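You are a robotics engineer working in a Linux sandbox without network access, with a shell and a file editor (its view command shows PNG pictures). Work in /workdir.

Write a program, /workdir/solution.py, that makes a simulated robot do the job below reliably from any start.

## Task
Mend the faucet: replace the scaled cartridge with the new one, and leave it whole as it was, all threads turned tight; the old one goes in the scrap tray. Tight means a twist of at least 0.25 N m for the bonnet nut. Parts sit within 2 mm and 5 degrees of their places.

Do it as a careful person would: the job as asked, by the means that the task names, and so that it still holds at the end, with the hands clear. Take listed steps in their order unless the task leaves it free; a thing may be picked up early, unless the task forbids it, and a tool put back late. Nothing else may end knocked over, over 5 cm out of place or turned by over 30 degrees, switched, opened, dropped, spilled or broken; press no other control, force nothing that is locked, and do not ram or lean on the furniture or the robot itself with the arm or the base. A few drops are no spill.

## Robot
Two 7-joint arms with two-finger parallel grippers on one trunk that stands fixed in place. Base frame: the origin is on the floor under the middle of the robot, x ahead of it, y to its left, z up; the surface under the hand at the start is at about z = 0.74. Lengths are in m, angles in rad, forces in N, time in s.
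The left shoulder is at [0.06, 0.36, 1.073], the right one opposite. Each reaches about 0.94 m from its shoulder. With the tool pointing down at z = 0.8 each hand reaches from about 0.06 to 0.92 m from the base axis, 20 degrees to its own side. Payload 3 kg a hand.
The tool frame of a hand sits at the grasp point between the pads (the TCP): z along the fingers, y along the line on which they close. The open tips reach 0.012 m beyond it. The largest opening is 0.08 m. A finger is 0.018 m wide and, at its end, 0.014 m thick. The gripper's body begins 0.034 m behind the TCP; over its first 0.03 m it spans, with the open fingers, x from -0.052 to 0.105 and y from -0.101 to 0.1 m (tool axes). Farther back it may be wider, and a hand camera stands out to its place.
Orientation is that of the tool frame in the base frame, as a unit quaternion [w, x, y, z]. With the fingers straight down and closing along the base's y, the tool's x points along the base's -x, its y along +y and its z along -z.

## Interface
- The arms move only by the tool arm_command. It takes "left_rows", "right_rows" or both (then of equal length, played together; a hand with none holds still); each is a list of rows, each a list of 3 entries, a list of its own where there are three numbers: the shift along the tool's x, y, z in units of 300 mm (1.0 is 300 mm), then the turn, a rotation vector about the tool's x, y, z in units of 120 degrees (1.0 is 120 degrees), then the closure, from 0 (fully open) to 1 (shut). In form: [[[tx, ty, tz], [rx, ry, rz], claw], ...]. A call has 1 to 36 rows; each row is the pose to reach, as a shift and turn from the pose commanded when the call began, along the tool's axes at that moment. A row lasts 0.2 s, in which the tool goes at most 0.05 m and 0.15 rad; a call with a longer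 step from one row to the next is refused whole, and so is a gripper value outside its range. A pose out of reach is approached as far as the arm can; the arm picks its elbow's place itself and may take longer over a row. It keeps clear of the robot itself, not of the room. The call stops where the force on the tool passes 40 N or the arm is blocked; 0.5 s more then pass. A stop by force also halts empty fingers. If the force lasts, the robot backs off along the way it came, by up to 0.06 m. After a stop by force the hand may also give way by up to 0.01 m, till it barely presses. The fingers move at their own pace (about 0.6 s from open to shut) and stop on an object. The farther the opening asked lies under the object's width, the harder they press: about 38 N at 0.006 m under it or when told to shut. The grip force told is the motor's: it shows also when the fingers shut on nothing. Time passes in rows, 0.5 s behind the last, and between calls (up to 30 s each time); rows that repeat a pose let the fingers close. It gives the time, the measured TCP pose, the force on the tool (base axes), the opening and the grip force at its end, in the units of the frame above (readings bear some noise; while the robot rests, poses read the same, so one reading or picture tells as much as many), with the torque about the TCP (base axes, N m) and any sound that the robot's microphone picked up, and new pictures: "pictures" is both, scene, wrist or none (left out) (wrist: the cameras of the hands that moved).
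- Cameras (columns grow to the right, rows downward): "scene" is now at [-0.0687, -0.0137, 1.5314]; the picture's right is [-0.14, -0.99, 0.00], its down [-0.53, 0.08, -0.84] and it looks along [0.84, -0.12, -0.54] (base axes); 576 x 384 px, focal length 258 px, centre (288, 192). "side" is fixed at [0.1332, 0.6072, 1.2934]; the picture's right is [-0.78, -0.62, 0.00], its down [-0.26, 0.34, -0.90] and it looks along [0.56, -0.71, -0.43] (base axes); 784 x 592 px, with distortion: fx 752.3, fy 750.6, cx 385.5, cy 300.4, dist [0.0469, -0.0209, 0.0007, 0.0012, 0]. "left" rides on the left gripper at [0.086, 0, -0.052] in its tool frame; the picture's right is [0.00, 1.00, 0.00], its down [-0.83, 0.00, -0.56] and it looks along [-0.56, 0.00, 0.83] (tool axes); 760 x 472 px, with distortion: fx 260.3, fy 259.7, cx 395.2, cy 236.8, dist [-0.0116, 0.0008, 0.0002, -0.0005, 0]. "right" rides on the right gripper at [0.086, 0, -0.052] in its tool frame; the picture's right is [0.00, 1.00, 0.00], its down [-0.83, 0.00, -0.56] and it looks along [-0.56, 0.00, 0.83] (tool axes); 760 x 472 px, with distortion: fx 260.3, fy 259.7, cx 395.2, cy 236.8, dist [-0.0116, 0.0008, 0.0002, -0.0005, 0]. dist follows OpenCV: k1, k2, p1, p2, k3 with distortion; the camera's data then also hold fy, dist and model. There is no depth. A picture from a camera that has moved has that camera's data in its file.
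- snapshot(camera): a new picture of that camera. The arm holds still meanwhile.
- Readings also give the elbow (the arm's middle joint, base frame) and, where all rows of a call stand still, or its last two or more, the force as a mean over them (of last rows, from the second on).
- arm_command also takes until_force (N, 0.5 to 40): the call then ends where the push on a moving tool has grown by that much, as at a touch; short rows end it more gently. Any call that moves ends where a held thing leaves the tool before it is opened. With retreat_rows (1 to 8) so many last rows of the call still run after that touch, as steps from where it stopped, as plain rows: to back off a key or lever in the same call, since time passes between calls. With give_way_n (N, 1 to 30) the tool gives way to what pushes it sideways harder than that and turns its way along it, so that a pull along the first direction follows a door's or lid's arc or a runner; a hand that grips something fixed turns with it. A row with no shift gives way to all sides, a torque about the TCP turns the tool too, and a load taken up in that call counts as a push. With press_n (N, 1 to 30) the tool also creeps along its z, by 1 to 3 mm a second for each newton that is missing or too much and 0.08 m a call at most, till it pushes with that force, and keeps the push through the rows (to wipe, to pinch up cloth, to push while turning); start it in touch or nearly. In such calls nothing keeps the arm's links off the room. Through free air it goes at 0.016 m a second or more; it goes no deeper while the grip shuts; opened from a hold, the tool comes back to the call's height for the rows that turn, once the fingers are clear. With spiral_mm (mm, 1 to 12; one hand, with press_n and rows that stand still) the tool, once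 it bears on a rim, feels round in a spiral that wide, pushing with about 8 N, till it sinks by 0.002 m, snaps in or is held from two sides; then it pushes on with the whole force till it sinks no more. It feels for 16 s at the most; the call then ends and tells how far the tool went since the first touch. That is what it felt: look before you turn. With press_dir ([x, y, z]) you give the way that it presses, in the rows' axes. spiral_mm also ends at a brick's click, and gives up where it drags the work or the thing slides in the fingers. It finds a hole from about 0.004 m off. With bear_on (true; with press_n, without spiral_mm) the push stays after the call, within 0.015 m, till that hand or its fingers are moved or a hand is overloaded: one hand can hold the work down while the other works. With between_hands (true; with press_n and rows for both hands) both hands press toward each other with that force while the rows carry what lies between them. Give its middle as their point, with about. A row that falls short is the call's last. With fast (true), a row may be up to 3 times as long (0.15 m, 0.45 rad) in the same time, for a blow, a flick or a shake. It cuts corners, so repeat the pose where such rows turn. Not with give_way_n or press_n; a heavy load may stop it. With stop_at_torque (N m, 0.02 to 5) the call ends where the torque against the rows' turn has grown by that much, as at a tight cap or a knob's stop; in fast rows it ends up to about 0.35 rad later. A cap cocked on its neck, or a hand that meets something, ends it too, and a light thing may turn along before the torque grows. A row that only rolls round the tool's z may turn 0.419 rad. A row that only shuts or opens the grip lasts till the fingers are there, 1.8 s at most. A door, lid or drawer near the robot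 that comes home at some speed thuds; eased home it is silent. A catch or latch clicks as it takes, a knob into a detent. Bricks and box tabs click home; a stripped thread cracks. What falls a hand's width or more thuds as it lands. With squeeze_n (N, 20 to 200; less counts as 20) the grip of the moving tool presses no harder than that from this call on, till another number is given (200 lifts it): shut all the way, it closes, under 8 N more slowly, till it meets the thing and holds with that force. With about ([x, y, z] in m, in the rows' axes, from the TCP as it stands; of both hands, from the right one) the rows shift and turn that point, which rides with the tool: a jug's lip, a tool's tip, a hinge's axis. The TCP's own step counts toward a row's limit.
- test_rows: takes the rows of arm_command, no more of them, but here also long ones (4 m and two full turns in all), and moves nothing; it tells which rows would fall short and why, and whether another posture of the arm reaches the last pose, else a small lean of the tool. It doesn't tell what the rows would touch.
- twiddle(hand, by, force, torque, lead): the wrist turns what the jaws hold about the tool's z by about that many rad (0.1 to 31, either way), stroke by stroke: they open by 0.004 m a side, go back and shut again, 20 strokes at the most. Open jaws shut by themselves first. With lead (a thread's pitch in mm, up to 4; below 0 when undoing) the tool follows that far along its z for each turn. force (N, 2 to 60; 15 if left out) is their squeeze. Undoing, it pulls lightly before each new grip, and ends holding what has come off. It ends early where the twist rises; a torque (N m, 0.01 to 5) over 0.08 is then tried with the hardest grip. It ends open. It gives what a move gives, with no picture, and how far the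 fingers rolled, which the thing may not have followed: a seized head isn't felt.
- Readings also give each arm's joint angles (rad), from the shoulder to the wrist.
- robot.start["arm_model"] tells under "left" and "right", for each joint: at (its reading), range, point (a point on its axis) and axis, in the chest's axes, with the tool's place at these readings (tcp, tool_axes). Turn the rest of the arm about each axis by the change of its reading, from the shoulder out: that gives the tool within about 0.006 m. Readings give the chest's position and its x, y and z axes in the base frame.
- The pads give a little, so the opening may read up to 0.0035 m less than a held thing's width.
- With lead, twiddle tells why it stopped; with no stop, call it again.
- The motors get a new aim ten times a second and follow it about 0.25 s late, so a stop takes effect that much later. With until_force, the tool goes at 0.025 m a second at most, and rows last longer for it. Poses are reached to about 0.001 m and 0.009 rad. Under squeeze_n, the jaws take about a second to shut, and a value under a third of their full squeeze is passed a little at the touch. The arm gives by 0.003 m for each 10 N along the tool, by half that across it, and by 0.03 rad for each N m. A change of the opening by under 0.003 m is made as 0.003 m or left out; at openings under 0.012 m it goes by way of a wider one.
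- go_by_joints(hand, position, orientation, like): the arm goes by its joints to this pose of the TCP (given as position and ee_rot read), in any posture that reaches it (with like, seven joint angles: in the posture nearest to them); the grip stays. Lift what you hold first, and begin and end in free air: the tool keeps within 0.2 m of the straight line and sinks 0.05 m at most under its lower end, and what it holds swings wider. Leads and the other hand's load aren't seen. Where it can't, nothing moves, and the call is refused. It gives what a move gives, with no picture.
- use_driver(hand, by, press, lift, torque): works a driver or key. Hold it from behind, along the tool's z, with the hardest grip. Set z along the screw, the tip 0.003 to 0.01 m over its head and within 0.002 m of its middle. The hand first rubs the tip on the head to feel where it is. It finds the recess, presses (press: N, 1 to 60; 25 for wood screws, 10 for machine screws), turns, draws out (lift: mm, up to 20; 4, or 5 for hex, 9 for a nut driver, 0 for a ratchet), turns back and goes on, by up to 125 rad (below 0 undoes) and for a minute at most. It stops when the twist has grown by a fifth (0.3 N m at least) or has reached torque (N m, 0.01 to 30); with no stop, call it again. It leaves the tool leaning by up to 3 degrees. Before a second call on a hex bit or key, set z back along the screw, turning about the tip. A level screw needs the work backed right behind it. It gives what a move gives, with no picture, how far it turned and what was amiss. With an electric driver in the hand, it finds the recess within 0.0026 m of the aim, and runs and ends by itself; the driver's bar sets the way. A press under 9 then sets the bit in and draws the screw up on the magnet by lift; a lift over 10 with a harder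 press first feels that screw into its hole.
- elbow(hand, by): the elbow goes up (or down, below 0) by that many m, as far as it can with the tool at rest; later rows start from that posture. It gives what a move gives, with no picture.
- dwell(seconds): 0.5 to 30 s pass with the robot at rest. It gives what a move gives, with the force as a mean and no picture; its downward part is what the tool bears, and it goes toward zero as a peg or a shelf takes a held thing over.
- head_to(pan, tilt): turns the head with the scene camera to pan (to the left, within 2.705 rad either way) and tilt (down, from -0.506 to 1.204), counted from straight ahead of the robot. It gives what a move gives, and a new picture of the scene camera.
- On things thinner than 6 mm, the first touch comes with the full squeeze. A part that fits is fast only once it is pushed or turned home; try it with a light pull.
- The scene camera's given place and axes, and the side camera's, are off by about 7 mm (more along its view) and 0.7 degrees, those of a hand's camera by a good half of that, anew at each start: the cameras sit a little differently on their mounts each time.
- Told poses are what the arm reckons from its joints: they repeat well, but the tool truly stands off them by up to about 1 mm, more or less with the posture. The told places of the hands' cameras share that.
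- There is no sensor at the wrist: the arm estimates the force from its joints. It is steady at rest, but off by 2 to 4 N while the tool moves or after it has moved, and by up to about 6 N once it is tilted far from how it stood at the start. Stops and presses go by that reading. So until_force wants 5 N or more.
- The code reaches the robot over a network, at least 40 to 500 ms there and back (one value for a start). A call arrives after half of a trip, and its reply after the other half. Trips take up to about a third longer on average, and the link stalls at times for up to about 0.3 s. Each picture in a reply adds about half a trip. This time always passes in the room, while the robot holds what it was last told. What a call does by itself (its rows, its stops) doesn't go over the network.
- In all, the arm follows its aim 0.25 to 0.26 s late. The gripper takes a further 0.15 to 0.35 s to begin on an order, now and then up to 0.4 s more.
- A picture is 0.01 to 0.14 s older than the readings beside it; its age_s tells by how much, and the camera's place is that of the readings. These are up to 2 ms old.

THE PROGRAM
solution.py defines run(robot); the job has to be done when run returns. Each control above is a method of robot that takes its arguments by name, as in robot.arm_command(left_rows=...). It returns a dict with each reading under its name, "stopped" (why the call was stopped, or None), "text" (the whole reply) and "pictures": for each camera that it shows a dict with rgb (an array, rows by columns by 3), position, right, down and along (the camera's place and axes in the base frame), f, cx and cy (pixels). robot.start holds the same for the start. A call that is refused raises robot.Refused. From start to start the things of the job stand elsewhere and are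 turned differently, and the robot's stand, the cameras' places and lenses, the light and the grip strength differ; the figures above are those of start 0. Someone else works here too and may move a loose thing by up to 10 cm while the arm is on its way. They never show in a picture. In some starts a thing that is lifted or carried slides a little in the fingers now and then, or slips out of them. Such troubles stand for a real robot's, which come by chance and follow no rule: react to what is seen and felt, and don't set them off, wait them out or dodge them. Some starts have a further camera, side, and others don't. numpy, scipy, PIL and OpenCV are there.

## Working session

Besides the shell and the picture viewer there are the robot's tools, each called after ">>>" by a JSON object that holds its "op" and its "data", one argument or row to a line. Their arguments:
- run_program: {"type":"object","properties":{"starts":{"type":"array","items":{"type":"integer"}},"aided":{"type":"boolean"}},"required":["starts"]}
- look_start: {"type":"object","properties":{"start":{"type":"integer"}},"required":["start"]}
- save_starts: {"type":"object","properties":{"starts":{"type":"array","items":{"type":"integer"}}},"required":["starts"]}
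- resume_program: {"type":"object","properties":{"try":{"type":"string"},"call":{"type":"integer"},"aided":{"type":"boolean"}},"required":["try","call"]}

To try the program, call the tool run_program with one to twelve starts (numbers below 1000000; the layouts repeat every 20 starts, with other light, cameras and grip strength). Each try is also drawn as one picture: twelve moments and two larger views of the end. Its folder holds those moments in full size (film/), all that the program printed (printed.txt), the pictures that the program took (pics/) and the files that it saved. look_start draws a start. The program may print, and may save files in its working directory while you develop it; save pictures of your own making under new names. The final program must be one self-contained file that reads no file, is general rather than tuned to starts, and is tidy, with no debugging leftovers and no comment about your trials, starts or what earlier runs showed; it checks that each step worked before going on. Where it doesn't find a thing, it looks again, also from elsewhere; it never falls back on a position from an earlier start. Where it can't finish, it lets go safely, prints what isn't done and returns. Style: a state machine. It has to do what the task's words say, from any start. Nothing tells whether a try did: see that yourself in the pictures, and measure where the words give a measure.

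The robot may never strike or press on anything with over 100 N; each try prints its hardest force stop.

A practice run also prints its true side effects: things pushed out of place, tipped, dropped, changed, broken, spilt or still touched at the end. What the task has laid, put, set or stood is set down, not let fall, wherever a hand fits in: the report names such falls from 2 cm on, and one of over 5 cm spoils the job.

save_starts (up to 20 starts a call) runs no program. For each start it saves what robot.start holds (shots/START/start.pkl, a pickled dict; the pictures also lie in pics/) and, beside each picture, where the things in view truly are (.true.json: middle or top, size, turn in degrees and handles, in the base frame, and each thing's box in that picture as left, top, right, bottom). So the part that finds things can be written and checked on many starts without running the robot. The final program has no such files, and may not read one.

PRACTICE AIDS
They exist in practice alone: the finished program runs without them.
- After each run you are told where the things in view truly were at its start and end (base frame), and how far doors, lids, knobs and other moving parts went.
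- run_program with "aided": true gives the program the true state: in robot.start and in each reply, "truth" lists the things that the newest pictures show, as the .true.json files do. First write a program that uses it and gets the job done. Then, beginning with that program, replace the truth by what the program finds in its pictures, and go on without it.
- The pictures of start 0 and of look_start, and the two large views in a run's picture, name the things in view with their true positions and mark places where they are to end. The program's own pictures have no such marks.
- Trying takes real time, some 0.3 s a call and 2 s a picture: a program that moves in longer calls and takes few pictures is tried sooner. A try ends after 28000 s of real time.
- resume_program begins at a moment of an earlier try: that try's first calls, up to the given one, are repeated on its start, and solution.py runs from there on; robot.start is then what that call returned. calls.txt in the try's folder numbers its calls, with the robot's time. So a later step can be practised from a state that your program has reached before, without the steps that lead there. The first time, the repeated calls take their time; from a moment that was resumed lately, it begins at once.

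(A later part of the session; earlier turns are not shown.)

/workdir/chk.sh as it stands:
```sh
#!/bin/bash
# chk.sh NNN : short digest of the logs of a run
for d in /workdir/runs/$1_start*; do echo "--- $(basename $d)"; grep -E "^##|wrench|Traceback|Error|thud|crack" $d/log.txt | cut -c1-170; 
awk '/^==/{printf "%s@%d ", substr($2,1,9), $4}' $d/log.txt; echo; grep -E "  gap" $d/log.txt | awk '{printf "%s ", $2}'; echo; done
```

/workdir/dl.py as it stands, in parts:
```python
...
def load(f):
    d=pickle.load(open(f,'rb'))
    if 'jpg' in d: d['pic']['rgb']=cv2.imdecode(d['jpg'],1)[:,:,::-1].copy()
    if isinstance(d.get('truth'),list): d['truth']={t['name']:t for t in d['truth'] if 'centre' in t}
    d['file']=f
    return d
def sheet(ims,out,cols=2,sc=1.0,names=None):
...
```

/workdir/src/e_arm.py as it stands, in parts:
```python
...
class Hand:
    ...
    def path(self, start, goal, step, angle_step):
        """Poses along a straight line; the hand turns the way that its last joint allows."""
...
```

>>> {"op": "run_program", "data": {
  "starts": [18,23],
  "aided": true
}}

```text
start 18: the program ran to its end; ended at 733 s after 418 calls; force stops 0; side effects: none; picture: runs/036_start18/film.png
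truly, at the start (base frame, m): new cartridge middle [0.854, -0.384, 0.768], turned 89.0 degrees; trim dome middle [0.682, -0.099, 0.852], turned -90.0 degrees; faucet handle middle [0.682, -0.073, 0.891], turned -90.0 degrees; scrap tray top [0.704, 0.237, 0.744], turned -105.0 degrees; faucet parts board middle [0.683, -0.375, 0.746], turned -79.0 degrees; scrap tray middle [0.704, 0.237, 0.755], turned -105.0 degrees; old faucet middle [0.682, -0.05, 0.797], turned -90.0 degrees
truly, at the end (base frame, m): new cartridge middle [0.68, -0.1, 0.858], turned -89.0 degrees; trim dome middle [0.682, -0.099, 0.852], turned -90.0 degrees; faucet handle middle [0.681, -0.073, 0.891], turned -89.0 degrees; scaled cartridge middle [0.707, 0.24, 0.777], turned -90.0 degrees; scrap tray top [0.704, 0.237, 0.744], turned -105.0 degrees; faucet parts board middle [0.683, -0.375, 0.746], turned -79.0 degrees
The faucet is mended.
[t 733 calls 418 pics 89 cpu 64]

start 23: the program ran to its end; ended at 713 s after 418 calls; force stops 0; side effects: none; picture: runs/036_start23/film.png
truly, at the start (base frame, m): new cartridge middle [0.716, -0.126, 0.759], turned -170.0 degrees; trim dome middle [0.632, -0.049, 0.852], turned -90.0 degrees; faucet handle middle [0.632, -0.023, 0.891], turned -90.0 degrees; scrap tray top [0.677, 0.289, 0.744], turned -76.0 degrees; faucet parts board middle [0.663, -0.305, 0.746], turned -80.0 degrees; old faucet middle [0.632, 0.0, 0.797], turned -90.0 degrees; faucet leaflet middle [0.922, -0.25, 0.873], turned -90.0 degrees; scrap tray middle [0.677, 0.289, 0.755], turned -76.0 degrees
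truly, at the end (base frame, m): new cartridge middle [0.63, -0.049, 0.858], turned -90.0 degrees; trim dome middle [0.632, -0.049, 0.852], turned -91.0 degrees; faucet handle middle [0.632, -0.023, 0.891], turned -90.0 degrees; scaled cartridge middle [0.675, 0.291, 0.777], turned -90.0 degrees; scrap tray top [0.677, 0.289, 0.744], turned -76.0 degrees; faucet parts board middle [0.663, -0.305, 0.746], turned -80.0 degrees; scrap tray middle [0.677, 0.289, 0.755], turned -76.0 degrees
The faucet is mended.
[t 713 calls 418 pics 90 cpu 60]
```

```bash
cd /workdir; ./chk.sh 036; for s in 18 23; do grep -E "  plan .*new" runs/036_start$s/log.txt | grep -v None | cut -c1-120; done
```

```text
--- 036_start18
  wrench 0.54 grip 41.8
## The faucet is mended.
SURVEY@0 PULL_HAND@55 PULL_DOME@98 UNSCREW_N@136 SCRAP_OLD@284 SEAT_NEW@332 SCREW_NUT@463 PRESS_DOM@627 PRESS_HAN@670 INSPECT@717 
29.7 0.9 18.9 6.3 37.6 3.1 21.5 1.8 
--- 036_start23
  wrench 1.14 grip 44.7
## The faucet is mended.
SURVEY@0 PULL_HAND@36 PULL_DOME@81 UNSCREW_N@118 SCRAP_OLD@264 SEAT_NEW@313 SCREW_NUT@434 PRESS_DOM@601 PRESS_HAN@645 INSPECT@697 
29.6 22.4 1.7 18.7 5.5 37.1 2.3 21.5 12.2 1.3 
  plan right new cartridge ('[840.9 -387.6 763.3] yaw 14 tilt 17', np.float64(0.059)) 0.4s
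  plan right new cartridge ('[841.1 -387.7 763.8] yaw 14 tilt 17', np.float64(0.059)) 0.3s
  plan right new cartridge ('[521.3 69.2 760.3] yaw -150 tilt 26', np.float64(0.059)) 0.7s
  plan right new cartridge ('[520.1 67.9 760.3] yaw -150 tilt 26', np.float64(0.059)) 0.6s
  plan right new cartridge ('[434.2 -262.2 800.7] yaw 4 tilt 0', np.float64(0.033)) 0.1s
  plan right new cartridge ('[435.2 -262.2 800.7] yaw 3 tilt 0', np.float64(0.033)) 0.0s
  plan right new cartridge ('[720.8 -150.4 759.3] yaw 100 tilt 0', np.float64(0.059)) 1.2s
  plan right new cartridge ('[720.7 -149.9 759.1] yaw 100 tilt 0', np.float64(0.059)) 0.4s
  plan right new cartridge ('[436.0 -288.9 762.6] yaw 1 tilt 43', np.float64(0.059)) 0.4s
  plan right new cartridge ('[434.4 -289.3 766.2] yaw 0 tilt 43', np.float64(0.059)) 0.3s
  plan right new cartridge ('[479.7 225.7 801.3] yaw 62 tilt 0', np.float64(0.033)) 0.1s
  plan right new cartridge ('[479.9 224.8 800.8] yaw 63 tilt 0', np.float64(0.033)) 0.0s
```

>>> {"op": "run_program", "data": {
  "starts": [60,61,62,64,65,66,67,68,69,70],
  "aided": true
}}

```text
start 60: the program ran to its end; ended at 581 s after 366 calls; force stops 0; side effects: none; picture: runs/037_start60/film.png
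truly, at the start (base frame, m): new cartridge middle [0.634, -0.238, 0.785], turned -165.0 degrees; trim dome middle [0.632, -0.099, 0.852], turned -90.0 degrees; faucet handle middle [0.632, -0.073, 0.891], turned -90.0 degrees; scrap tray top [0.706, 0.223, 0.744], turned -83.0 degrees; scrap tray middle [0.706, 0.223, 0.755], turned -83.0 degrees; old faucet middle [0.632, -0.05, 0.797], turned -90.0 degrees; faucet parts board middle [0.64, -0.328, 0.746], turned -97.0 degrees
truly, at the end (base frame, m): new cartridge middle [0.631, -0.099, 0.858], turned -90.0 degrees; trim dome middle [0.632, -0.099, 0.852], turned -90.0 degrees; faucet handle middle [0.631, -0.073, 0.891], turned -88.0 degrees; scaled cartridge middle [0.705, 0.223, 0.777], turned -90.0 degrees; scrap tray top [0.706, 0.223, 0.744], turned -83.0 degrees; faucet parts board middle [0.64, -0.328, 0.746], turned -97.0 degrees
The faucet is mended.
[t 581 calls 366 pics 77 cpu 50]

start 61: the program ran to its end; ended at 647 s after 369 calls; force stops 0; side effects: none; picture: runs/037_start61/film.png
truly, at the start (base frame, m): new cartridge middle [0.589, -0.225, 0.785], turned 111.0 degrees; trim dome middle [0.682, -0.099, 0.852], turned -90.0 degrees; faucet handle middle [0.682, -0.073, 0.891], turned -90.0 degrees; scrap tray top [0.679, 0.245, 0.744], turned -106.0 degrees; scrap tray middle [0.679, 0.245, 0.755], turned -106.0 degrees; faucet parts board middle [0.693, -0.317, 0.746], turned -85.0 degrees; old faucet middle [0.682, -0.05, 0.797], turned -90.0 degrees
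truly, at the end (base frame, m): new cartridge middle [0.681, -0.099, 0.858], turned -90.0 degrees; trim dome middle [0.682, -0.099, 0.852], turned -91.0 degrees; faucet handle middle [0.682, -0.073, 0.891], turned -90.0 degrees; scaled cartridge middle [0.677, 0.244, 0.777], turned -90.0 degrees; scrap tray top [0.679, 0.245, 0.744], turned -106.0 degrees; faucet parts board middle [0.693, -0.317, 0.746], turned -85.0 degrees; scrap tray middle [0.679, 0.245, 0.755], turned -106.0 degrees
Trying to pull the handle off: the right hand lost what it held
The faucet is mended.
[t 647 calls 369 pics 77 cpu 60]

start 62: the program ran to its end; ended at 593 s after 369 calls; force stops 0; side effects: none; picture: runs/037_start62/film.png
truly, at the start (base frame, m): new cartridge middle [0.714, -0.203, 0.785], turned 70.0 degrees; trim dome middle [0.732, -0.049, 0.852], turned -90.0 degrees; faucet handle middle [0.732, -0.023, 0.891], turned -90.0 degrees; scrap tray top [0.798, 0.286, 0.744], turned -75.0 degrees
truly, at the end (base frame, m): new cartridge middle [0.731, -0.049, 0.858], turned -91.0 degrees; trim dome middle [0.732, -0.049, 0.852], turned -93.0 degrees; faucet handle middle [0.731, -0.023, 0.891], turned -89.0 degrees; scaled cartridge middle [0.796, 0.284, 0.777], turned -89.0 degrees; scrap tray top [0.798, 0.286, 0.744], turned -75.0 degrees
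Trying to pull the handle off: the right hand lost what it held
The faucet is mended.
[t 593 calls 369 pics 76 cpu 61]

start 64: the program ran to its end; ended at 775 s after 421 calls; force stops 0; side effects: none; picture: runs/037_start64/film.png
truly, at the start (base frame, m): new cartridge middle [0.882, -0.181, 0.785], turned -16.0 degrees; trim dome middle [0.732, 0.001, 0.852], turned -90.0 degrees; faucet handle middle [0.732, 0.027, 0.891], turned -90.0 degrees; scrap tray top [0.804, 0.313, 0.744], turned -84.0 degrees; faucet parts board middle [0.745, -0.228, 0.746], turned -98.0 degrees; old faucet middle [0.732, 0.05, 0.797], turned -90.0 degrees
truly, at the end (base frame, m): new cartridge middle [0.731, 0.0, 0.858], turned -90.0 degrees; trim dome middle [0.732, 0.001, 0.852], turned -91.0 degrees; faucet handle middle [0.732, 0.027, 0.891], turned -89.0 degrees; scaled cartridge middle [0.797, 0.309, 0.777], turned -90.0 degrees; scrap tray top [0.804, 0.313, 0.744], turned -84.0 degrees
Trying to put the new cartridge in: the right hand lost what it held
The faucet is mended.
[t 775 calls 421 pics 90 cpu 72]

start 65: the program ran to its end; ended at 689 s after 427 calls; force stops 0; side effects: none; picture: runs/037_start65/film.png
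truly, at the start (base frame, m): new cartridge middle [0.686, -0.206, 0.785], turned -81.0 degrees; trim dome middle [0.732, -0.049, 0.852], turned -90.0 degrees; faucet handle middle [0.732, -0.023, 0.891], turned -90.0 degrees; scaled cartridge middle [0.731, -0.049, 0.858], turned -90.0 degrees; scrap tray top [0.793, 0.293, 0.744], turned -118.0 degrees; old faucet middle [0.732, 0.0, 0.797], turned -90.0 degrees; faucet parts board middle [0.757, -0.301, 0.746], turned -86.0 degrees; scrap tray middle [0.793, 0.293, 0.755], turned -118.0 degrees
truly, at the end (base frame, m): new cartridge middle [0.731, -0.05, 0.858], turned -90.0 degrees; bonnet nut middle [0.732, -0.049, 0.849], turned -19.0 degrees; trim dome middle [0.488, -0.133, 0.759], turned 175.0 degrees; faucet handle middle [0.581, -0.025, 0.756], turned -90.0 degrees; scaled cartridge middle [0.798, 0.293, 0.76], turned 30.0 degrees; scrap tray top [0.793, 0.293, 0.744], turned -118.0 degrees
Trying to put the scaled cartridge in the scrap tray: the left hand lost what it held
Trying to put the scaled cartridge in the scrap tray: the scaled cartridge is not seen in the fingers
Trying to press the trim dome on: the right hand lost what it held
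Trying to press the trim dome on: something is in the way of the trim dome
Trying to get the hands free: something is in the way of the trim dome
Trying to get the hands free: something is in the way of the trim dome
Trying to get the hands free: something is in the way of the trim dome
Not done: press the trim dome on; press the handle on; check the work.
[t 689 calls 427 pics 89 cpu 70]

start 66: the program ran to its end; ended at 728 s after 360 calls; force stops 0; side effects: none; picture: runs/037_start66/film.png
truly, at the start (base frame, m): new cartridge middle [0.725, -0.179, 0.785], turned 141.0 degrees; trim dome middle [0.682, -0.049, 0.852], turned -90.0 degrees; faucet handle middle [0.682, -0.023, 0.891], turned -90.0 degrees; scrap tray top [0.675, 0.295, 0.744], turned -80.0 degrees; scrap tray middle [0.675, 0.295, 0.755], turned -80.0 degrees; old faucet middle [0.682, 0.0, 0.797], turned -90.0 degrees
truly, at the end (base frame, m): new cartridge middle [0.681, -0.049, 0.858], turned -90.0 degrees; trim dome middle [0.682, -0.049, 0.852], turned -90.0 degrees; faucet handle middle [0.682, -0.023, 0.891], turned -89.0 degrees; scaled cartridge middle [0.674, 0.295, 0.777], turned -90.0 degrees; scrap tray top [0.675, 0.295, 0.744], turned -80.0 degrees; scrap tray middle [0.675, 0.295, 0.755], turned -80.0 degrees; faucet parts board middle [0.697, -0.284, 0.746], turned -78.0 degrees
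The faucet is mended.
[t 728 calls 360 pics 76 cpu 47]

start 67: the program ran to its end; ended at 714 s after 415 calls; force stops 0; side effects: none; picture: runs/037_start67/film.png
truly, at the start (base frame, m): new cartridge middle [0.718, -0.228, 0.785], turned 152.0 degrees; trim dome middle [0.632, -0.049, 0.852], turned -90.0 degrees; faucet handle middle [0.632, -0.023, 0.891], turned -90.0 degrees; scrap tray top [0.627, 0.257, 0.744], turned -116.0 degrees; scrap tray middle [0.627, 0.257, 0.755], turned -116.0 degrees; faucet parts board middle [0.645, -0.305, 0.746], turned -72.0 degrees; old faucet middle [0.632, 0.0, 0.797], turned -90.0 degrees
truly, at the end (base frame, m): new cartridge middle [0.631, -0.049, 0.858], turned -91.0 degrees; trim dome middle [0.632, -0.049, 0.852], turned -91.0 degrees; faucet handle middle [0.632, -0.023, 0.891], turned -89.0 degrees; scaled cartridge middle [0.621, 0.259, 0.777], turned -90.0 degrees; scrap tray top [0.627, 0.257, 0.744], turned -116.0 degrees; faucet parts board middle [0.645, -0.305, 0.746], turned -72.0 degrees; scrap tray middle [0.627, 0.257, 0.755], turned -116.0 degrees
The faucet is mended.
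[t 714 calls 415 pics 93 cpu 50]

start 68: the program ran to its end; ended at 791 s after 400 calls; force stops 0; side effects: none; picture: runs/037_start68/film.png
truly, at the start (base frame, m): new cartridge middle [0.706, -0.274, 0.785], turned 96.0 degrees; trim dome middle [0.682, -0.049, 0.852], turned -90.0 degrees; faucet handle middle [0.682, -0.023, 0.891], turned -90.0 degrees; scrap tray top [0.689, 0.299, 0.744], turned -90.0 degrees; faucet parts board middle [0.702, -0.275, 0.746], turned -90.0 degrees; old faucet middle [0.682, 0.0, 0.797], turned -90.0 degrees; scrap tray middle [0.689, 0.299, 0.755], turned -90.0 degrees
truly, at the end (base frame, m): new cartridge middle [0.681, -0.049, 0.858], turned -90.0 degrees; trim dome middle [0.682, -0.049, 0.852], turned -91.0 degrees; faucet handle middle [0.682, -0.023, 0.891], turned -89.0 degrees; scaled cartridge middle [0.689, 0.302, 0.777], turned -90.0 degrees; scrap tray top [0.689, 0.299, 0.744], turned -90.0 degrees; scrap tray middle [0.689, 0.299, 0.755], turned -90.0 degrees; faucet parts board middle [0.702, -0.275, 0.746], turned -90.0 degrees
Trying to press the handle on: the right hand lost what it held
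The faucet is mended.
[t 791 calls 400 pics 86 cpu 89]

start 69: the program ran to its end; ended at 758 s after 375 calls; force stops 0; side effects: none; picture: runs/037_start69/film.png
truly, at the start (base frame, m): new cartridge middle [0.836, -0.174, 0.785], turned 86.0 degrees; trim dome middle [0.732, 0.001, 0.852], turned -90.0 degrees; faucet handle middle [0.732, 0.027, 0.891], turned -90.0 degrees; scrap tray top [0.766, 0.29, 0.744], turned -67.0 degrees; faucet parts board middle [0.742, -0.252, 0.746], turned -98.0 degrees
truly, at the end (base frame, m): new cartridge middle [0.731, 0.001, 0.858], turned -91.0 degrees; trim dome middle [0.732, 0.001, 0.852], turned -91.0 degrees; faucet handle middle [0.732, 0.027, 0.891], turned -90.0 degrees; scaled cartridge middle [0.768, 0.291, 0.777], turned -90.0 degrees; scrap tray top [0.766, 0.29, 0.744], turned -67.0 degrees
The faucet is mended.
[t 757 calls 375 pics 79 cpu 53]

start 70: the program ran to its end; ended at 570 s after 374 calls; force stops 0; side effects: none; picture: runs/037_start70/film.png
truly, at the start (base frame, m): new cartridge middle [0.583, -0.307, 0.785], turned 179.0 degrees; trim dome middle [0.632, -0.049, 0.852], turned -90.0 degrees; faucet handle middle [0.632, -0.023, 0.891], turned -90.0 degrees; scrap tray top [0.645, 0.254, 0.744], turned -92.0 degrees; faucet parts board middle [0.634, -0.289, 0.746], turned -100.0 degrees; old faucet middle [0.632, 0.0, 0.797], turned -90.0 degrees; scrap tray middle [0.645, 0.254, 0.755], turned -92.0 degrees
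truly, at the end (base frame, m): new cartridge middle [0.631, -0.05, 0.858], turned -90.0 degrees; trim dome middle [0.632, -0.049, 0.852], turned -91.0 degrees; faucet handle middle [0.631, -0.023, 0.891], turned -89.0 degrees; scaled cartridge middle [0.647, 0.255, 0.777], turned -90.0 degrees; scrap tray top [0.645, 0.254, 0.744], turned -92.0 degrees; faucet parts board middle [0.634, -0.289, 0.746], turned -100.0 degrees; scrap tray middle [0.645, 0.254, 0.755], turned -92.0 degrees
The faucet is mended.
[t 570 calls 374 pics 80 cpu 59]
```

```bash
cd /workdir; awk '/== SCRAP_OLD/{f=1} f' runs/037_start65/log.txt | awk '/== SEAT_NEW/{f=1} /== PRESS_DOME/{f=0} !f' | sed 's/j567[^]]*\]//' | grep -vE "^   c[0-9]+ t[0-9]+ . n[0-9]+ [^}]*p\[[^]]*\]  w [0-9.]+ F\[[^]]*\] Tz [-0-9.]+ +$" | cut -c1-210 | head -120
```

```text
== SCRAP_OLD t 240.2
   c150 pic 32 left 
  survey tray [800.3 293.1 738.8] yaw 62 tilt 0 board [759.6 -304.8 738.9] yaw 94 tilt 0 leaflet [927.7 -281.3 738.8] yaw 1 tilt 0
  shows_tray True
  plan left scaled cartridge ('[731.6 -50.0 886.5] yaw 0 tilt 9', np.float64(0.033)) 0.1s
   c152 pic 33 left 
  faucet True m 0.67 [733.1 -50.1 739.7] yaw 90 tilt 0 ERR [1.1 -0.6 -0.3] yaw 0.4 tilt 0.0 true 0
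  plan left scaled cartridge ('[733.1 -50.1 887.4] yaw 0 tilt 9', np.float64(0.033)) 0.1s
   c154 t257 l n3 {'until_force': 12} p[0.7332, -0.0498, 0.9223]  w 0.0328 F[-1.4, 0.7, 1.0] Tz 0.02  
   c155 t259 l n7 {'until_force': 12} p[0.7331, -0.0504, 0.8876]  w 0.0328 F[-1.2, 0.2, -0.4] Tz -0.09  
   c156 pic 34 left 
  faucet True m 0.66 [732.4 -49.8 740.0] yaw 90 tilt 0 ERR [0.4 -0.3 -0.0] yaw 0.5 tilt 0.0 true 0
   c157 t260 l n1 {'until_force': 12} p[0.733, -0.0503, 0.8877]  w 0.0328 F[-1.3, 0.1, -0.7] Tz -0.11  
   c160 t268 l n14 {'until_force': 12} p[0.733, -0.0496, 0.9673]  w 0.0084 F[1.3, 1.5, -2.6] Tz -0.31  
   c161 pic 35 left 
  held scaled cartridge m 0.71 [9.2 -0.0 61.6] lean -8.5 shift [-0.9 -0.0 -0.4] rot 0 ERR [0.7 -0.2 0.3] yaw -0.5 tilt 0.4 true 0
   c162 t271 l n8  p[0.5932, 0.1348, 0.9673]  w 0.0 F[-0.3, -0.5, -1.4] Tz -0.03 thud stopped in row 8 (left hand): the held thing left the tool; the commanded p
## Trying to put the scaled cartridge in the scrap tray: the left hand lost what it held
== RECOVER t 270.8
   c168 t284 r n0 {'seconds': 6} p[0.4605, -0.4196, 1.0796]  w 0.08 F[-0.2, -0.6, 0.3] Tz 0.1  
== SCRAP_OLD t 284.1
   c171 pic 36 right 
  faucet True m 0.63 [728.4 -51.9 740.0] yaw 91 tilt 0 ERR [-3.6 -2.4 -0.0] yaw 1.0 tilt 0.0 true 0
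  survey tray [787.6 284.5 739.9] yaw 61 tilt 0 board [752.8 -303.0 739.9] yaw 94 tilt 0 leaflet [915.0 -277.0 740.0] yaw 1 tilt 0
  candidates scaled cartridge ['[606.8 46.5 761.5] yaw -72 tilt 88', '[732.3 -56.8 825.8] yaw -180 tilt 33', '[867.6 292.6 755.5] yaw -170 tilt 63', '[848.4 563.0 776.3] yaw -133 tilt 117'] 4.6s
   c173 t297 r n1 {'until_force': 12} p[0.5958, 0.0142, 0.878]  w 0.08 F[1.0, -0.2, 1.5] Tz -0.04  
   c174 pic 37 right 
   c176 pic 38 right 
  refine scaled cartridge r 0.71 [612.0 52.5 755.2] yaw 180 tilt 91 ERR mid [0.2 -2.0 -2.1] tilt 91 true 90
  refine scaled cartridge r 0.71 [611.9 52.5 755.3] yaw 180 tilt 91 ERR mid [0.2 -2.0 -2.1] tilt 91 true 90
  refine scaled cartridge r 0.42 [609.6 56.0 768.6] yaw 28 tilt 116 ERR mid [0.6 4.9 -2.5] tilt 116 true 90
  refine scaled cartridge r 0.25 [599.8 50.4 742.8] yaw -5 tilt 70 ERR mid [18.2 27.0 -2.9] tilt 70 true 90
  refine scaled cartridge r 0.72 [612.0 52.5 755.3] yaw 180 tilt 91 ERR mid [0.2 -2.0 -2.1] tilt 91 true 90
  refine scaled cartridge r 0.53 [609.2 21.1 767.0] yaw -100 tilt 119 ERR mid [1.6 27.1 -6.0] tilt 119 true 90
  refine scaled cartridge r 0.36 [612.3 37.7 751.9] yaw 33 tilt 70 ERR mid [-2.1 -14.8 6.1] tilt 70 true 90
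  examine scaled cartridge [612.0 52.5 755.2] yaw 180 tilt 91 ERR mid [0.2 -2.0 -2.1] tilt 91 true 90 5.5s
   c180 pic 39 left 
  survey tray [799.0 293.0 740.0] yaw 62 tilt 0 board [758.6 -302.7 740.0] yaw 94 tilt 0 leaflet [925.9 -298.8 740.0] yaw 1 tilt 0
  shows_tray True
  plan left scaled cartridge ('[612.2 19.5 758.0] yaw 15 tilt 0', 0.08) 0.4s
   c182 t321 l n15 {'until_force': 12} p[0.6134, 0.0196, 0.8079]  w 0.08 F[-1.0, -1.1, 0.1] Tz 0.05  
   c183 pic 40 left 
  refine scaled cartridge r 0.61 [613.4 53.1 756.6] yaw 179 tilt 90 ERR mid [0.7 -1.4 -0.2] tilt 90 true 90
  plan left scaled cartridge ('[612.7 20.1 758.0] yaw 13 tilt 0', 0.08) 0.4s
   c184 t323 l n3 {'until_force': 12} p[0.6135, 0.0193, 0.7924]  w 0.08 F[-0.8, -0.6, -0.6] Tz 0.01  
   c185 t325 l n7 {'until_force': 12} p[0.6135, 0.0195, 0.7582]  w 0.08 F[1.6, 1.3, -1.6] Tz -0.16  
   c186 pic 41 left 
  refine scaled cartridge r 0.59 [613.5 53.2 756.5] yaw 179 tilt 90 ERR mid [1.0 -1.3 -0.3] tilt 90 true 90
   c188 t329 l n6 {'until_force': 12} p[0.6133, 0.02, 0.7827]  w 0.0676 F[0.9, 0.9, -5.0] Tz 0.0  
   c189 pic 42 left 
  held scaled cartridge m 0.32 None None
## Trying to put the scaled cartridge in the scrap tray: the scaled cartridge is not seen in the fingers
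== RECOVER t 329.4
   c194 t336 l n6 {'until_force': 12} p[0.5784, 0.1082, 0.7841]  w 0.0676 F[-0.3, -0.4, -1.6] Tz 0.0  
   c195 pic 43 left 
  held scaled cartridge m 0.52 [-1.8 32.5 1.4] lean 90.2 shift [-1.7 0.0 -0.2] rot 1 ERR mid [1.0 0.3 0.6] tilt 90 true 90
   c196 t338 l n2 {'until_force': 12} p[0.5769, 0.108, 0.7792]  w 0.0676 F[0.4, 0.9, -2.2] Tz -0.03  
   c197 t340 l n13 {'until_force': 6} p[0.5773, 0.108, 0.7581]  w 0.0676 F[0.4, 0.4, 0.1] Tz -0.03  stopped in row 11 (left hand): the force on the tool changed by as much as 
   c198 pic 44 left 
  held scaled cartridge m 0.46 [-3.2 32.5 2.0] lean 92.8 shift [-1.4 0.0 0.5] rot 3 ERR mid [2.6 0.2 -0.9] tilt 90 true 90
   c202 pic 45 left 
  refine scaled cartridge r 0.54 [585.0 137.8 756.7] yaw 170 tilt 89 ERR mid [0.4 -1.0 1.4] tilt 89 true 90
   c203 t351 r n0 {'seconds': 6} p[0.4615, -0.4201, 1.0791]  w 0.08 F[0.8, -0.2, 1.9] Tz -0.03  
== SCRAP_OLD t 351.4
   c206 pic 46 left 
  survey tray [799.6 293.5 740.0] yaw 62 tilt 0 board [759.2 -303.3 740.1] yaw 94 tilt 0 leaflet [927.2 -279.9 740.0] yaw 1 tilt 0
  shows_tray True
  plan left scaled cartridge ('[578.3 105.5 758.0] yaw -12 tilt 0', 0.08) 0.2s
   c208 t361 l n15 {'until_force': 12} p[0.5787, 0.1056, 0.8078]  w 0.0796 F[1.1, 1.2, -2.0] Tz -0.13  
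   c209 pic 47 left 
  refine scaled cartridge r 0.61 [585.7 137.8 756.2] yaw 169 tilt 90 ERR mid [1.8 -1.1 -0.1] tilt 90 true 90
  plan left scaled cartridge ('[579.8 105.4 758.0] yaw -10 tilt 0', 0.08) 0.2s
   c210 t363 l n4 {'until_force': 12} p[0.58, 0.1053, 0.7935]  w 0.0796 F[0.7, 1.2, -1.7] Tz 0.01  
   c211 t365 l n8 {'until_force': 12} p[0.5798, 0.1059, 0.7578]  w 0.0796 F[-0.5, 1.0, -0.8] Tz 0.1  
   c212 pic 48 left 
  refine scaled cartridge r 0.63 [585.0 137.9 757.2] yaw 169 tilt 90 ERR mid [1.1 -1.0 1.1] tilt 90 true 90
   c213 t366 l n1 {'until_force': 12} p[0.5786, 0.1051, 0.7594]  w 0.0796 F[0.0, 1.4, -2.1] Tz 0.09  
   c215 t370 l n6 {'until_force': 12} p[0.5785, 0.1048, 0.7844]  w 0.0656 F[-0.2, 0.0, -3.8] Tz -0.08  
   c216 pic 49 left 
  held scaled cartridge m 0.69 [-1.2 32.5 3.1] lean -109.6 shift [-1.2 -0.0 0.7] rot 1 ERR mid [2.7 -0.3 0.0] tilt 90 true 90
   c220 t376 l n2 {'until_force': 12} p[0.7985, 0.293, 0.8046]  w 0.0656 F[-1.8, -0.4, -2.1] Tz -0.03  
   c221 pic 50 left 
  held scaled cartridge m 0.56 [-0.6 32.5 2.8] lean -107.8 shift [0.6 0.0 -0.3] rot 1 ERR mid [1.8 0.4 -0.2] tilt 90 true 90
  shows_tray True
   c222 t378 l n5 {'until_force': 12} p[0.7992, 0.2935, 0.7852]  w 0.0656 F[-1.3, 1.0, -0.3] Tz -0.1  
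   c223 t381 l n13 {'until_force': 6} p[0.7998, 0.2937, 0.7637]  w 0.0656 F[0.2, 1.1, -2.0] Tz -0.17  stopped in row 12 (left hand): the force on the tool changed by as much as 
   c224 pic 51 left 
  held scaled cartridge m 0.55 [-0.4 32.5 2.5] lean -132.7 shift [0.2 0.0 -0.3] rot 1 ERR mid [1.4 0.9 0.0] tilt 90 true 90
   c228 pic 52 left 
  refine scaled cartridge r 0.61 [782.2 320.9 761.5] yaw -150 tilt 90 ERR mid [0.4 -0.3 1.5] tilt 90 true 90
== PRESS_DOME t 575.2
  plan right trim dome ('[481.5 -90.3 767.4] yaw 30 tilt 0', np.float64(0.079)) 0.1s
   c356 t584 r n21 {'until_force': 12} p[0.4816, -0.091, 0.818]  w 0.0798 F[1.7, -0.4, 0.3] Tz -0.04  
   c357 pic 73 right 
  refine trim dome r 0.69 [481.4 -90.4 739.0] yaw 90 tilt 0 ERR [-0.6 -1.4 -1.0] yaw -178.8 tilt 0.0 true 0
  plan right trim dome ('[481.4 -90.4 767.5] yaw 30 tilt 0', np.float64(0.079)) 0.1s
   c359 t587 r n4 {'until_force': 12} p[0.4812, -0.0901, 0.8022]  w 0.0798 F[0.3, -0.8, 1.4] Tz 0.09  
   c360 t589 r n7 {'until_force': 12} p[0.4823, -0.0908, 0.7679]  w 0.0798 F[0.6, 0.4, 2.3] Tz -0.01  
   c361 pic 74 right 
  refine trim dome r 0.76 [481.1 -90.3 739.3] yaw 90 tilt 0 ERR [-0.9 -1.3 -0.7] yaw -178.8 tilt 0.0 true 0
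   c362 t590 r n1 {'until_force': 12} p[0.4808, -0.0901, 0.7681]  w 0.0798 F[0.6, -0.2, 1.4] Tz -0.05  
   c364 t594 r n6 {'until_force': 12} p[0.4812, -0.0904, 0.7924]  w 0.0548 F[0.9, -0.8, -0.2] Tz 0.03  
   c365 pic 75 right 
  held trim dome m 0.81 [-0.5 -0.0 28.5] lean 0.1 shift [-0.4 -0.0 -0.2] rot 0 ERR [-0.7 -0.6 -0.9] yaw -178.8 tilt 0.1 true 0
   c366 t595 r n4  p[0.4804, -0.0909, 0.8889]  w 0.009 F[0.4, -0.8, 1.1] Tz 0.01  stopped in row 4 (right hand): the held thing left the tool; the commanded 
## Trying to press the trim dome on: the right hand lost what it held
== RECOVER t 595.2
   c372 t609 r n0 {'seconds': 6} p[0.48, -0.0908, 0.9389]  w 0.0798 F[-0.1, 0.3, -0.3] Tz -0.05  
== PRESS_DOME t 608.6
   c374 pic 76 right 
  faucet True m 0.66 [728.0 -51.9 739.4] yaw 91 tilt 0 
  survey tray [786.9 284.8 739.4] yaw 61 tilt 0 board [753.2 -303.1 739.3] yaw 94 tilt 0 leaflet [915.7 -276.2 739.4] yaw 1 tilt 0
  candidates trim dome ['[522.4 -178.7 780.5] yaw -180 tilt 179', '[709.7 -56.1 839.6] yaw 96 tilt 30', '[804.1 554.7 755.6] yaw 90 tilt 27', '[964.4 554.3 754.6] yaw 90 tilt 27'] 4.1s
   c376 pic 77 right 
   c378 pic 78 right 
  refine trim dome r 0.78 [524.2 -178.2 777.5] yaw -180 tilt 179 
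  refine trim dome r 0.78 [524.2 -178.2 777.5] yaw -180 tilt 179 
  refine trim dome r 0.51 [543.0 -163.7 733.3] yaw 152 tilt 33 
  refine trim dome r 0.35 [515.4 -189.2 785.6] yaw 140 tilt 150 
  refine trim dome r 0.78 [524.2 -178.2 777.5] yaw -180 tilt 179 
```

```bash
cd /workdir; awk '/pic 78 right/{f=1} f' runs/037_start65/log.txt | sed 's/j567[^]]*\]//' | grep -vE "refine.*r 0\.[0-5]" | cut -c1-200 | head -52; cat dl.py | head -30
```

```text
   c378 pic 78 right 
  refine trim dome r 0.78 [524.2 -178.2 777.5] yaw -180 tilt 179 
  refine trim dome r 0.78 [524.2 -178.2 777.5] yaw -180 tilt 179 
  refine trim dome r 0.78 [524.2 -178.2 777.5] yaw -180 tilt 179 
  examine trim dome [524.2 -178.2 777.5] yaw -180 tilt 179  4.7s
  plan right trim dome None 1.0s
  plan right trim dome None 1.0s
  plan left trim dome None 1.0s
  plan right trim dome ('[524.2 -178.3 768.4] yaw 29 tilt 43', np.float64(0.079)) 0.7s
   c379 t631 r n10  p[0.5246, -0.1787, 0.8187]  w 0.0798 F[1.1, -1.6, 0.4] Tz -0.07  
   c380 pic 79 right 
  refine trim dome r 0.76 [524.0 -178.1 777.2] yaw 180 tilt 179 
  plan right trim dome ('[524.2 -177.9 768.1] yaw 31 tilt 43', np.float64(0.079)) 0.5s
   c381 t633 r n2  p[0.5248, -0.1789, 0.8187]  w 0.0798 F[0.7, -1.4, 0.3] Tz -0.08  
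   c382 t634 r n4 {'until_force': 12} p[0.5242, -0.1779, 0.8031]  w 0.0798 F[1.6, 0.4, 0.7] Tz -0.01  
   c383 t636 r n7 {'until_force': 12} p[0.5241, -0.178, 0.7675]  w 0.0798 F[1.0, -1.4, 1.1] Tz -0.12  
   c384 pic 80 right 
   c385 t638 r n1 {'until_force': 12} p[0.524, -0.1781, 0.7689]  w 0.0798 F[1.6, -1.8, 0.6] Tz -0.14  
   c386 t639 r n2  p[0.5241, -0.1779, 0.769]  w 0.0552 F[1.8, -1.6, 1.0] Tz -0.08  
   c387 t641 r n6 {'until_force': 12} p[0.5238, -0.1781, 0.794]  w 0.0552 F[1.9, -0.9, -0.2] Tz -0.28  
   c388 pic 81 right 
  held trim dome m 0.73 [8.1 0.0 -2.4] lean -99.3 shift [2.2 0.0 3.9] rot 37 ERR mid [5.4 2.4 0.5] tilt 142 true 180
  plan right trim dome ('[481.8 -9.8 769.5] yaw -150 tilt 26', np.float64(0.079)) 0.1s
   c389 t643 r n2  p[0.5243, -0.1777, 0.8392]  w 0.0552 F[0.9, -1.2, 0.5] Tz -0.04  
   c390 t645 r n8  p[0.468, -0.018, 0.839]  w 0.0552 F[0.9, -0.4, -0.2] Tz 0.02  
   c391 t646 r n1  p[0.4683, -0.0169, 0.82]  w 0.0552 F[0.5, -0.6, 0.6] Tz -0.05  
   c392 t648 r n6 {'until_force': 12} p[0.4682, -0.0175, 0.7908]  w 0.0552 F[0.9, -0.7, 0.5] Tz -0.09  
   c393 pic 82 right 
  held trim dome m 0.69 [8.2 0.0 -2.3] lean -99.0 shift [0.1 -0.0 0.0] rot 0 ERR mid [1.7 0.6 5.8] tilt 90 true 128
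   c394 t649 r n2 {'until_force': 12} p[0.4682, -0.0175, 0.7854]  w 0.0552 F[-1.2, -1.0, 0.9] Tz -0.04  
   c395 t651 r n13 {'until_force': 6} p[0.4683, -0.0176, 0.7762]  w 0.0552 F[0.0, 0.1, 1.3] Tz -0.05  stopped in row 6 (right hand): the force on the tool changed by as much as 
   c396 pic 83 right 
  held trim dome m 0.70 [8.2 0.0 -2.4] lean -99.0 shift [-0.1 0.0 -0.0] rot 0 ERR mid [1.9 0.6 5.4] tilt 90 true 128
   c397 t652 r n2  p[0.4687, -0.018, 0.8166]  w 0.0552 F[0.2, 0.7, -0.3] Tz 0.03  
## Trying to press the trim dome on: something is in the way of the trim dome
== RECOVER t 652.4
   c398 t654 r n4  p[0.4685, -0.0179, 0.8163]  w 0.0552 F[0.0, 0.4, -0.5] Tz 0.03  
   c399 t655 r n1  p[0.4687, -0.018, 0.8192]  w 0.0552 F[0.8, -1.0, 0.0] Tz -0.11  
   c400 t656 r n5  p[0.4484, -0.1573, 0.819]  w 0.0552 F[0.9, 0.3, 1.3] Tz -0.07  
   c401 t658 r n6 {'until_force': 12} p[0.4485, -0.1575, 0.7904]  w 0.0552 F[0.2, 0.1, 0.1] Tz -0.05  
   c402 pic 84 right 
  held trim dome m 0.72 [8.2 0.0 -2.4] lean -98.7 shift [0.1 -0.0 -0.0] rot 0 ERR mid [1.8 0.7 5.6] tilt 90 true 128
   c403 t659 r n1 {'until_force': 12} p[0.4484, -0.1575, 0.785]  w 0.0552 F[0.6, 0.1, 1.2] Tz 0.01  
   c404 t661 r n13 {'until_force': 6} p[0.4482, -0.1575, 0.7764]  w 0.0552 F[1.0, -0.7, 2.0] Tz -0.13  stopped in row 6 (right hand): the force on the tool changed by as much as 
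   c405 pic 85 right 
  held trim dome m 0.70 [8.2 0.0 -2.4] lean -98.8 shift [-0.1 0.0 -0.0] rot 0 ERR mid [1.6 0.8 5.5] tilt 90 true 129
   c406 t662 r n2  p[0.4483, -0.1578, 0.8161]  w 0.0552 F[0.7, -1.4, 0.8] Tz 0.06  
## Trying to get the hands free: something is in the way of the trim dome
== RECOVER t 662.3
   c407 t664 r n4  p[0.4482, -0.1575, 0.8159]  w 0.0552 F[0.7, -1.4, 0.9] Tz 0.06  
   c408 t665 r n1  p[0.4477, -0.1572, 0.7913]  w 0.0552 F[0.5, -0.8, 0.7] Tz 0.05  
   c409 pic 86 right 
import pickle,cv2,numpy as np,glob
def load(f):
    d=pickle.load(open(f,'rb'))
    if 'jpg' in d: d['pic']['rgb']=cv2.imdecode(d['jpg'],1)[:,:,::-1].copy()
    if isinstance(d.get('truth'),list): d['truth']={t['name']:t for t in d['truth'] if 'centre' in t}
    d['file']=f
    return d
def sheet(ims,out,cols=2,sc=1.0,names=None):
    L=[]
    for i,im in enumerate(ims):
        im=np.ascontiguousarray(im[:,:,::-1])
        if sc!=1: im=cv2.resize(im,None,fx=sc,fy=sc,interpolation=cv2.INTER_CUBIC if sc>1 else cv2.INTER_AREA)
        if names: cv2.putText(im,names[i],(3,14),0,0.45,(0,255,255),1)
        L.append(im)
    h=max(i.shape[0] for i in L); w=max(i.shape[1] for i in L)
    L=[cv2.copyMakeBorder(i,0,h-i.shape[0],0,w-i.shape[1],0) for i in L]
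    while len(L)%cols: L.append(np.zeros_like(L[0]))
    cv2.imwrite(out,np.vstack([np.hstack(L[i:i+cols]) for i in range(0,len(L),cols)]))
```

```bash
cd /workdir; cat > dv/show.py <<'EOF'
# show.py run out n n n ... : sheet of the saved pictures (cropped round the fingers with -c)
import sys; sys.path.insert(0,'/workdir')
from dl import *
a=[x for x in sys.argv[1:] if x!='-c']; ims=[];names=[]
for n in a[2:]:
    d=load(glob.glob(f'runs/{a[0]}/{int(n):03d}_*.pkl')[0]); im=d['pic']['rgb']
    ims.append(im[130:430,220:570] if '-c' in sys.argv else im); names.append(n)
sheet(ims,a[1],3 if '-c' in sys.argv else 2,1.2 if '-c' in sys.argv else 0.8,names)
EOF
python dv/show.py 037_start65 /tmp/a.png -c 42 43 49 80 81 83
```

```text
(no output)
```

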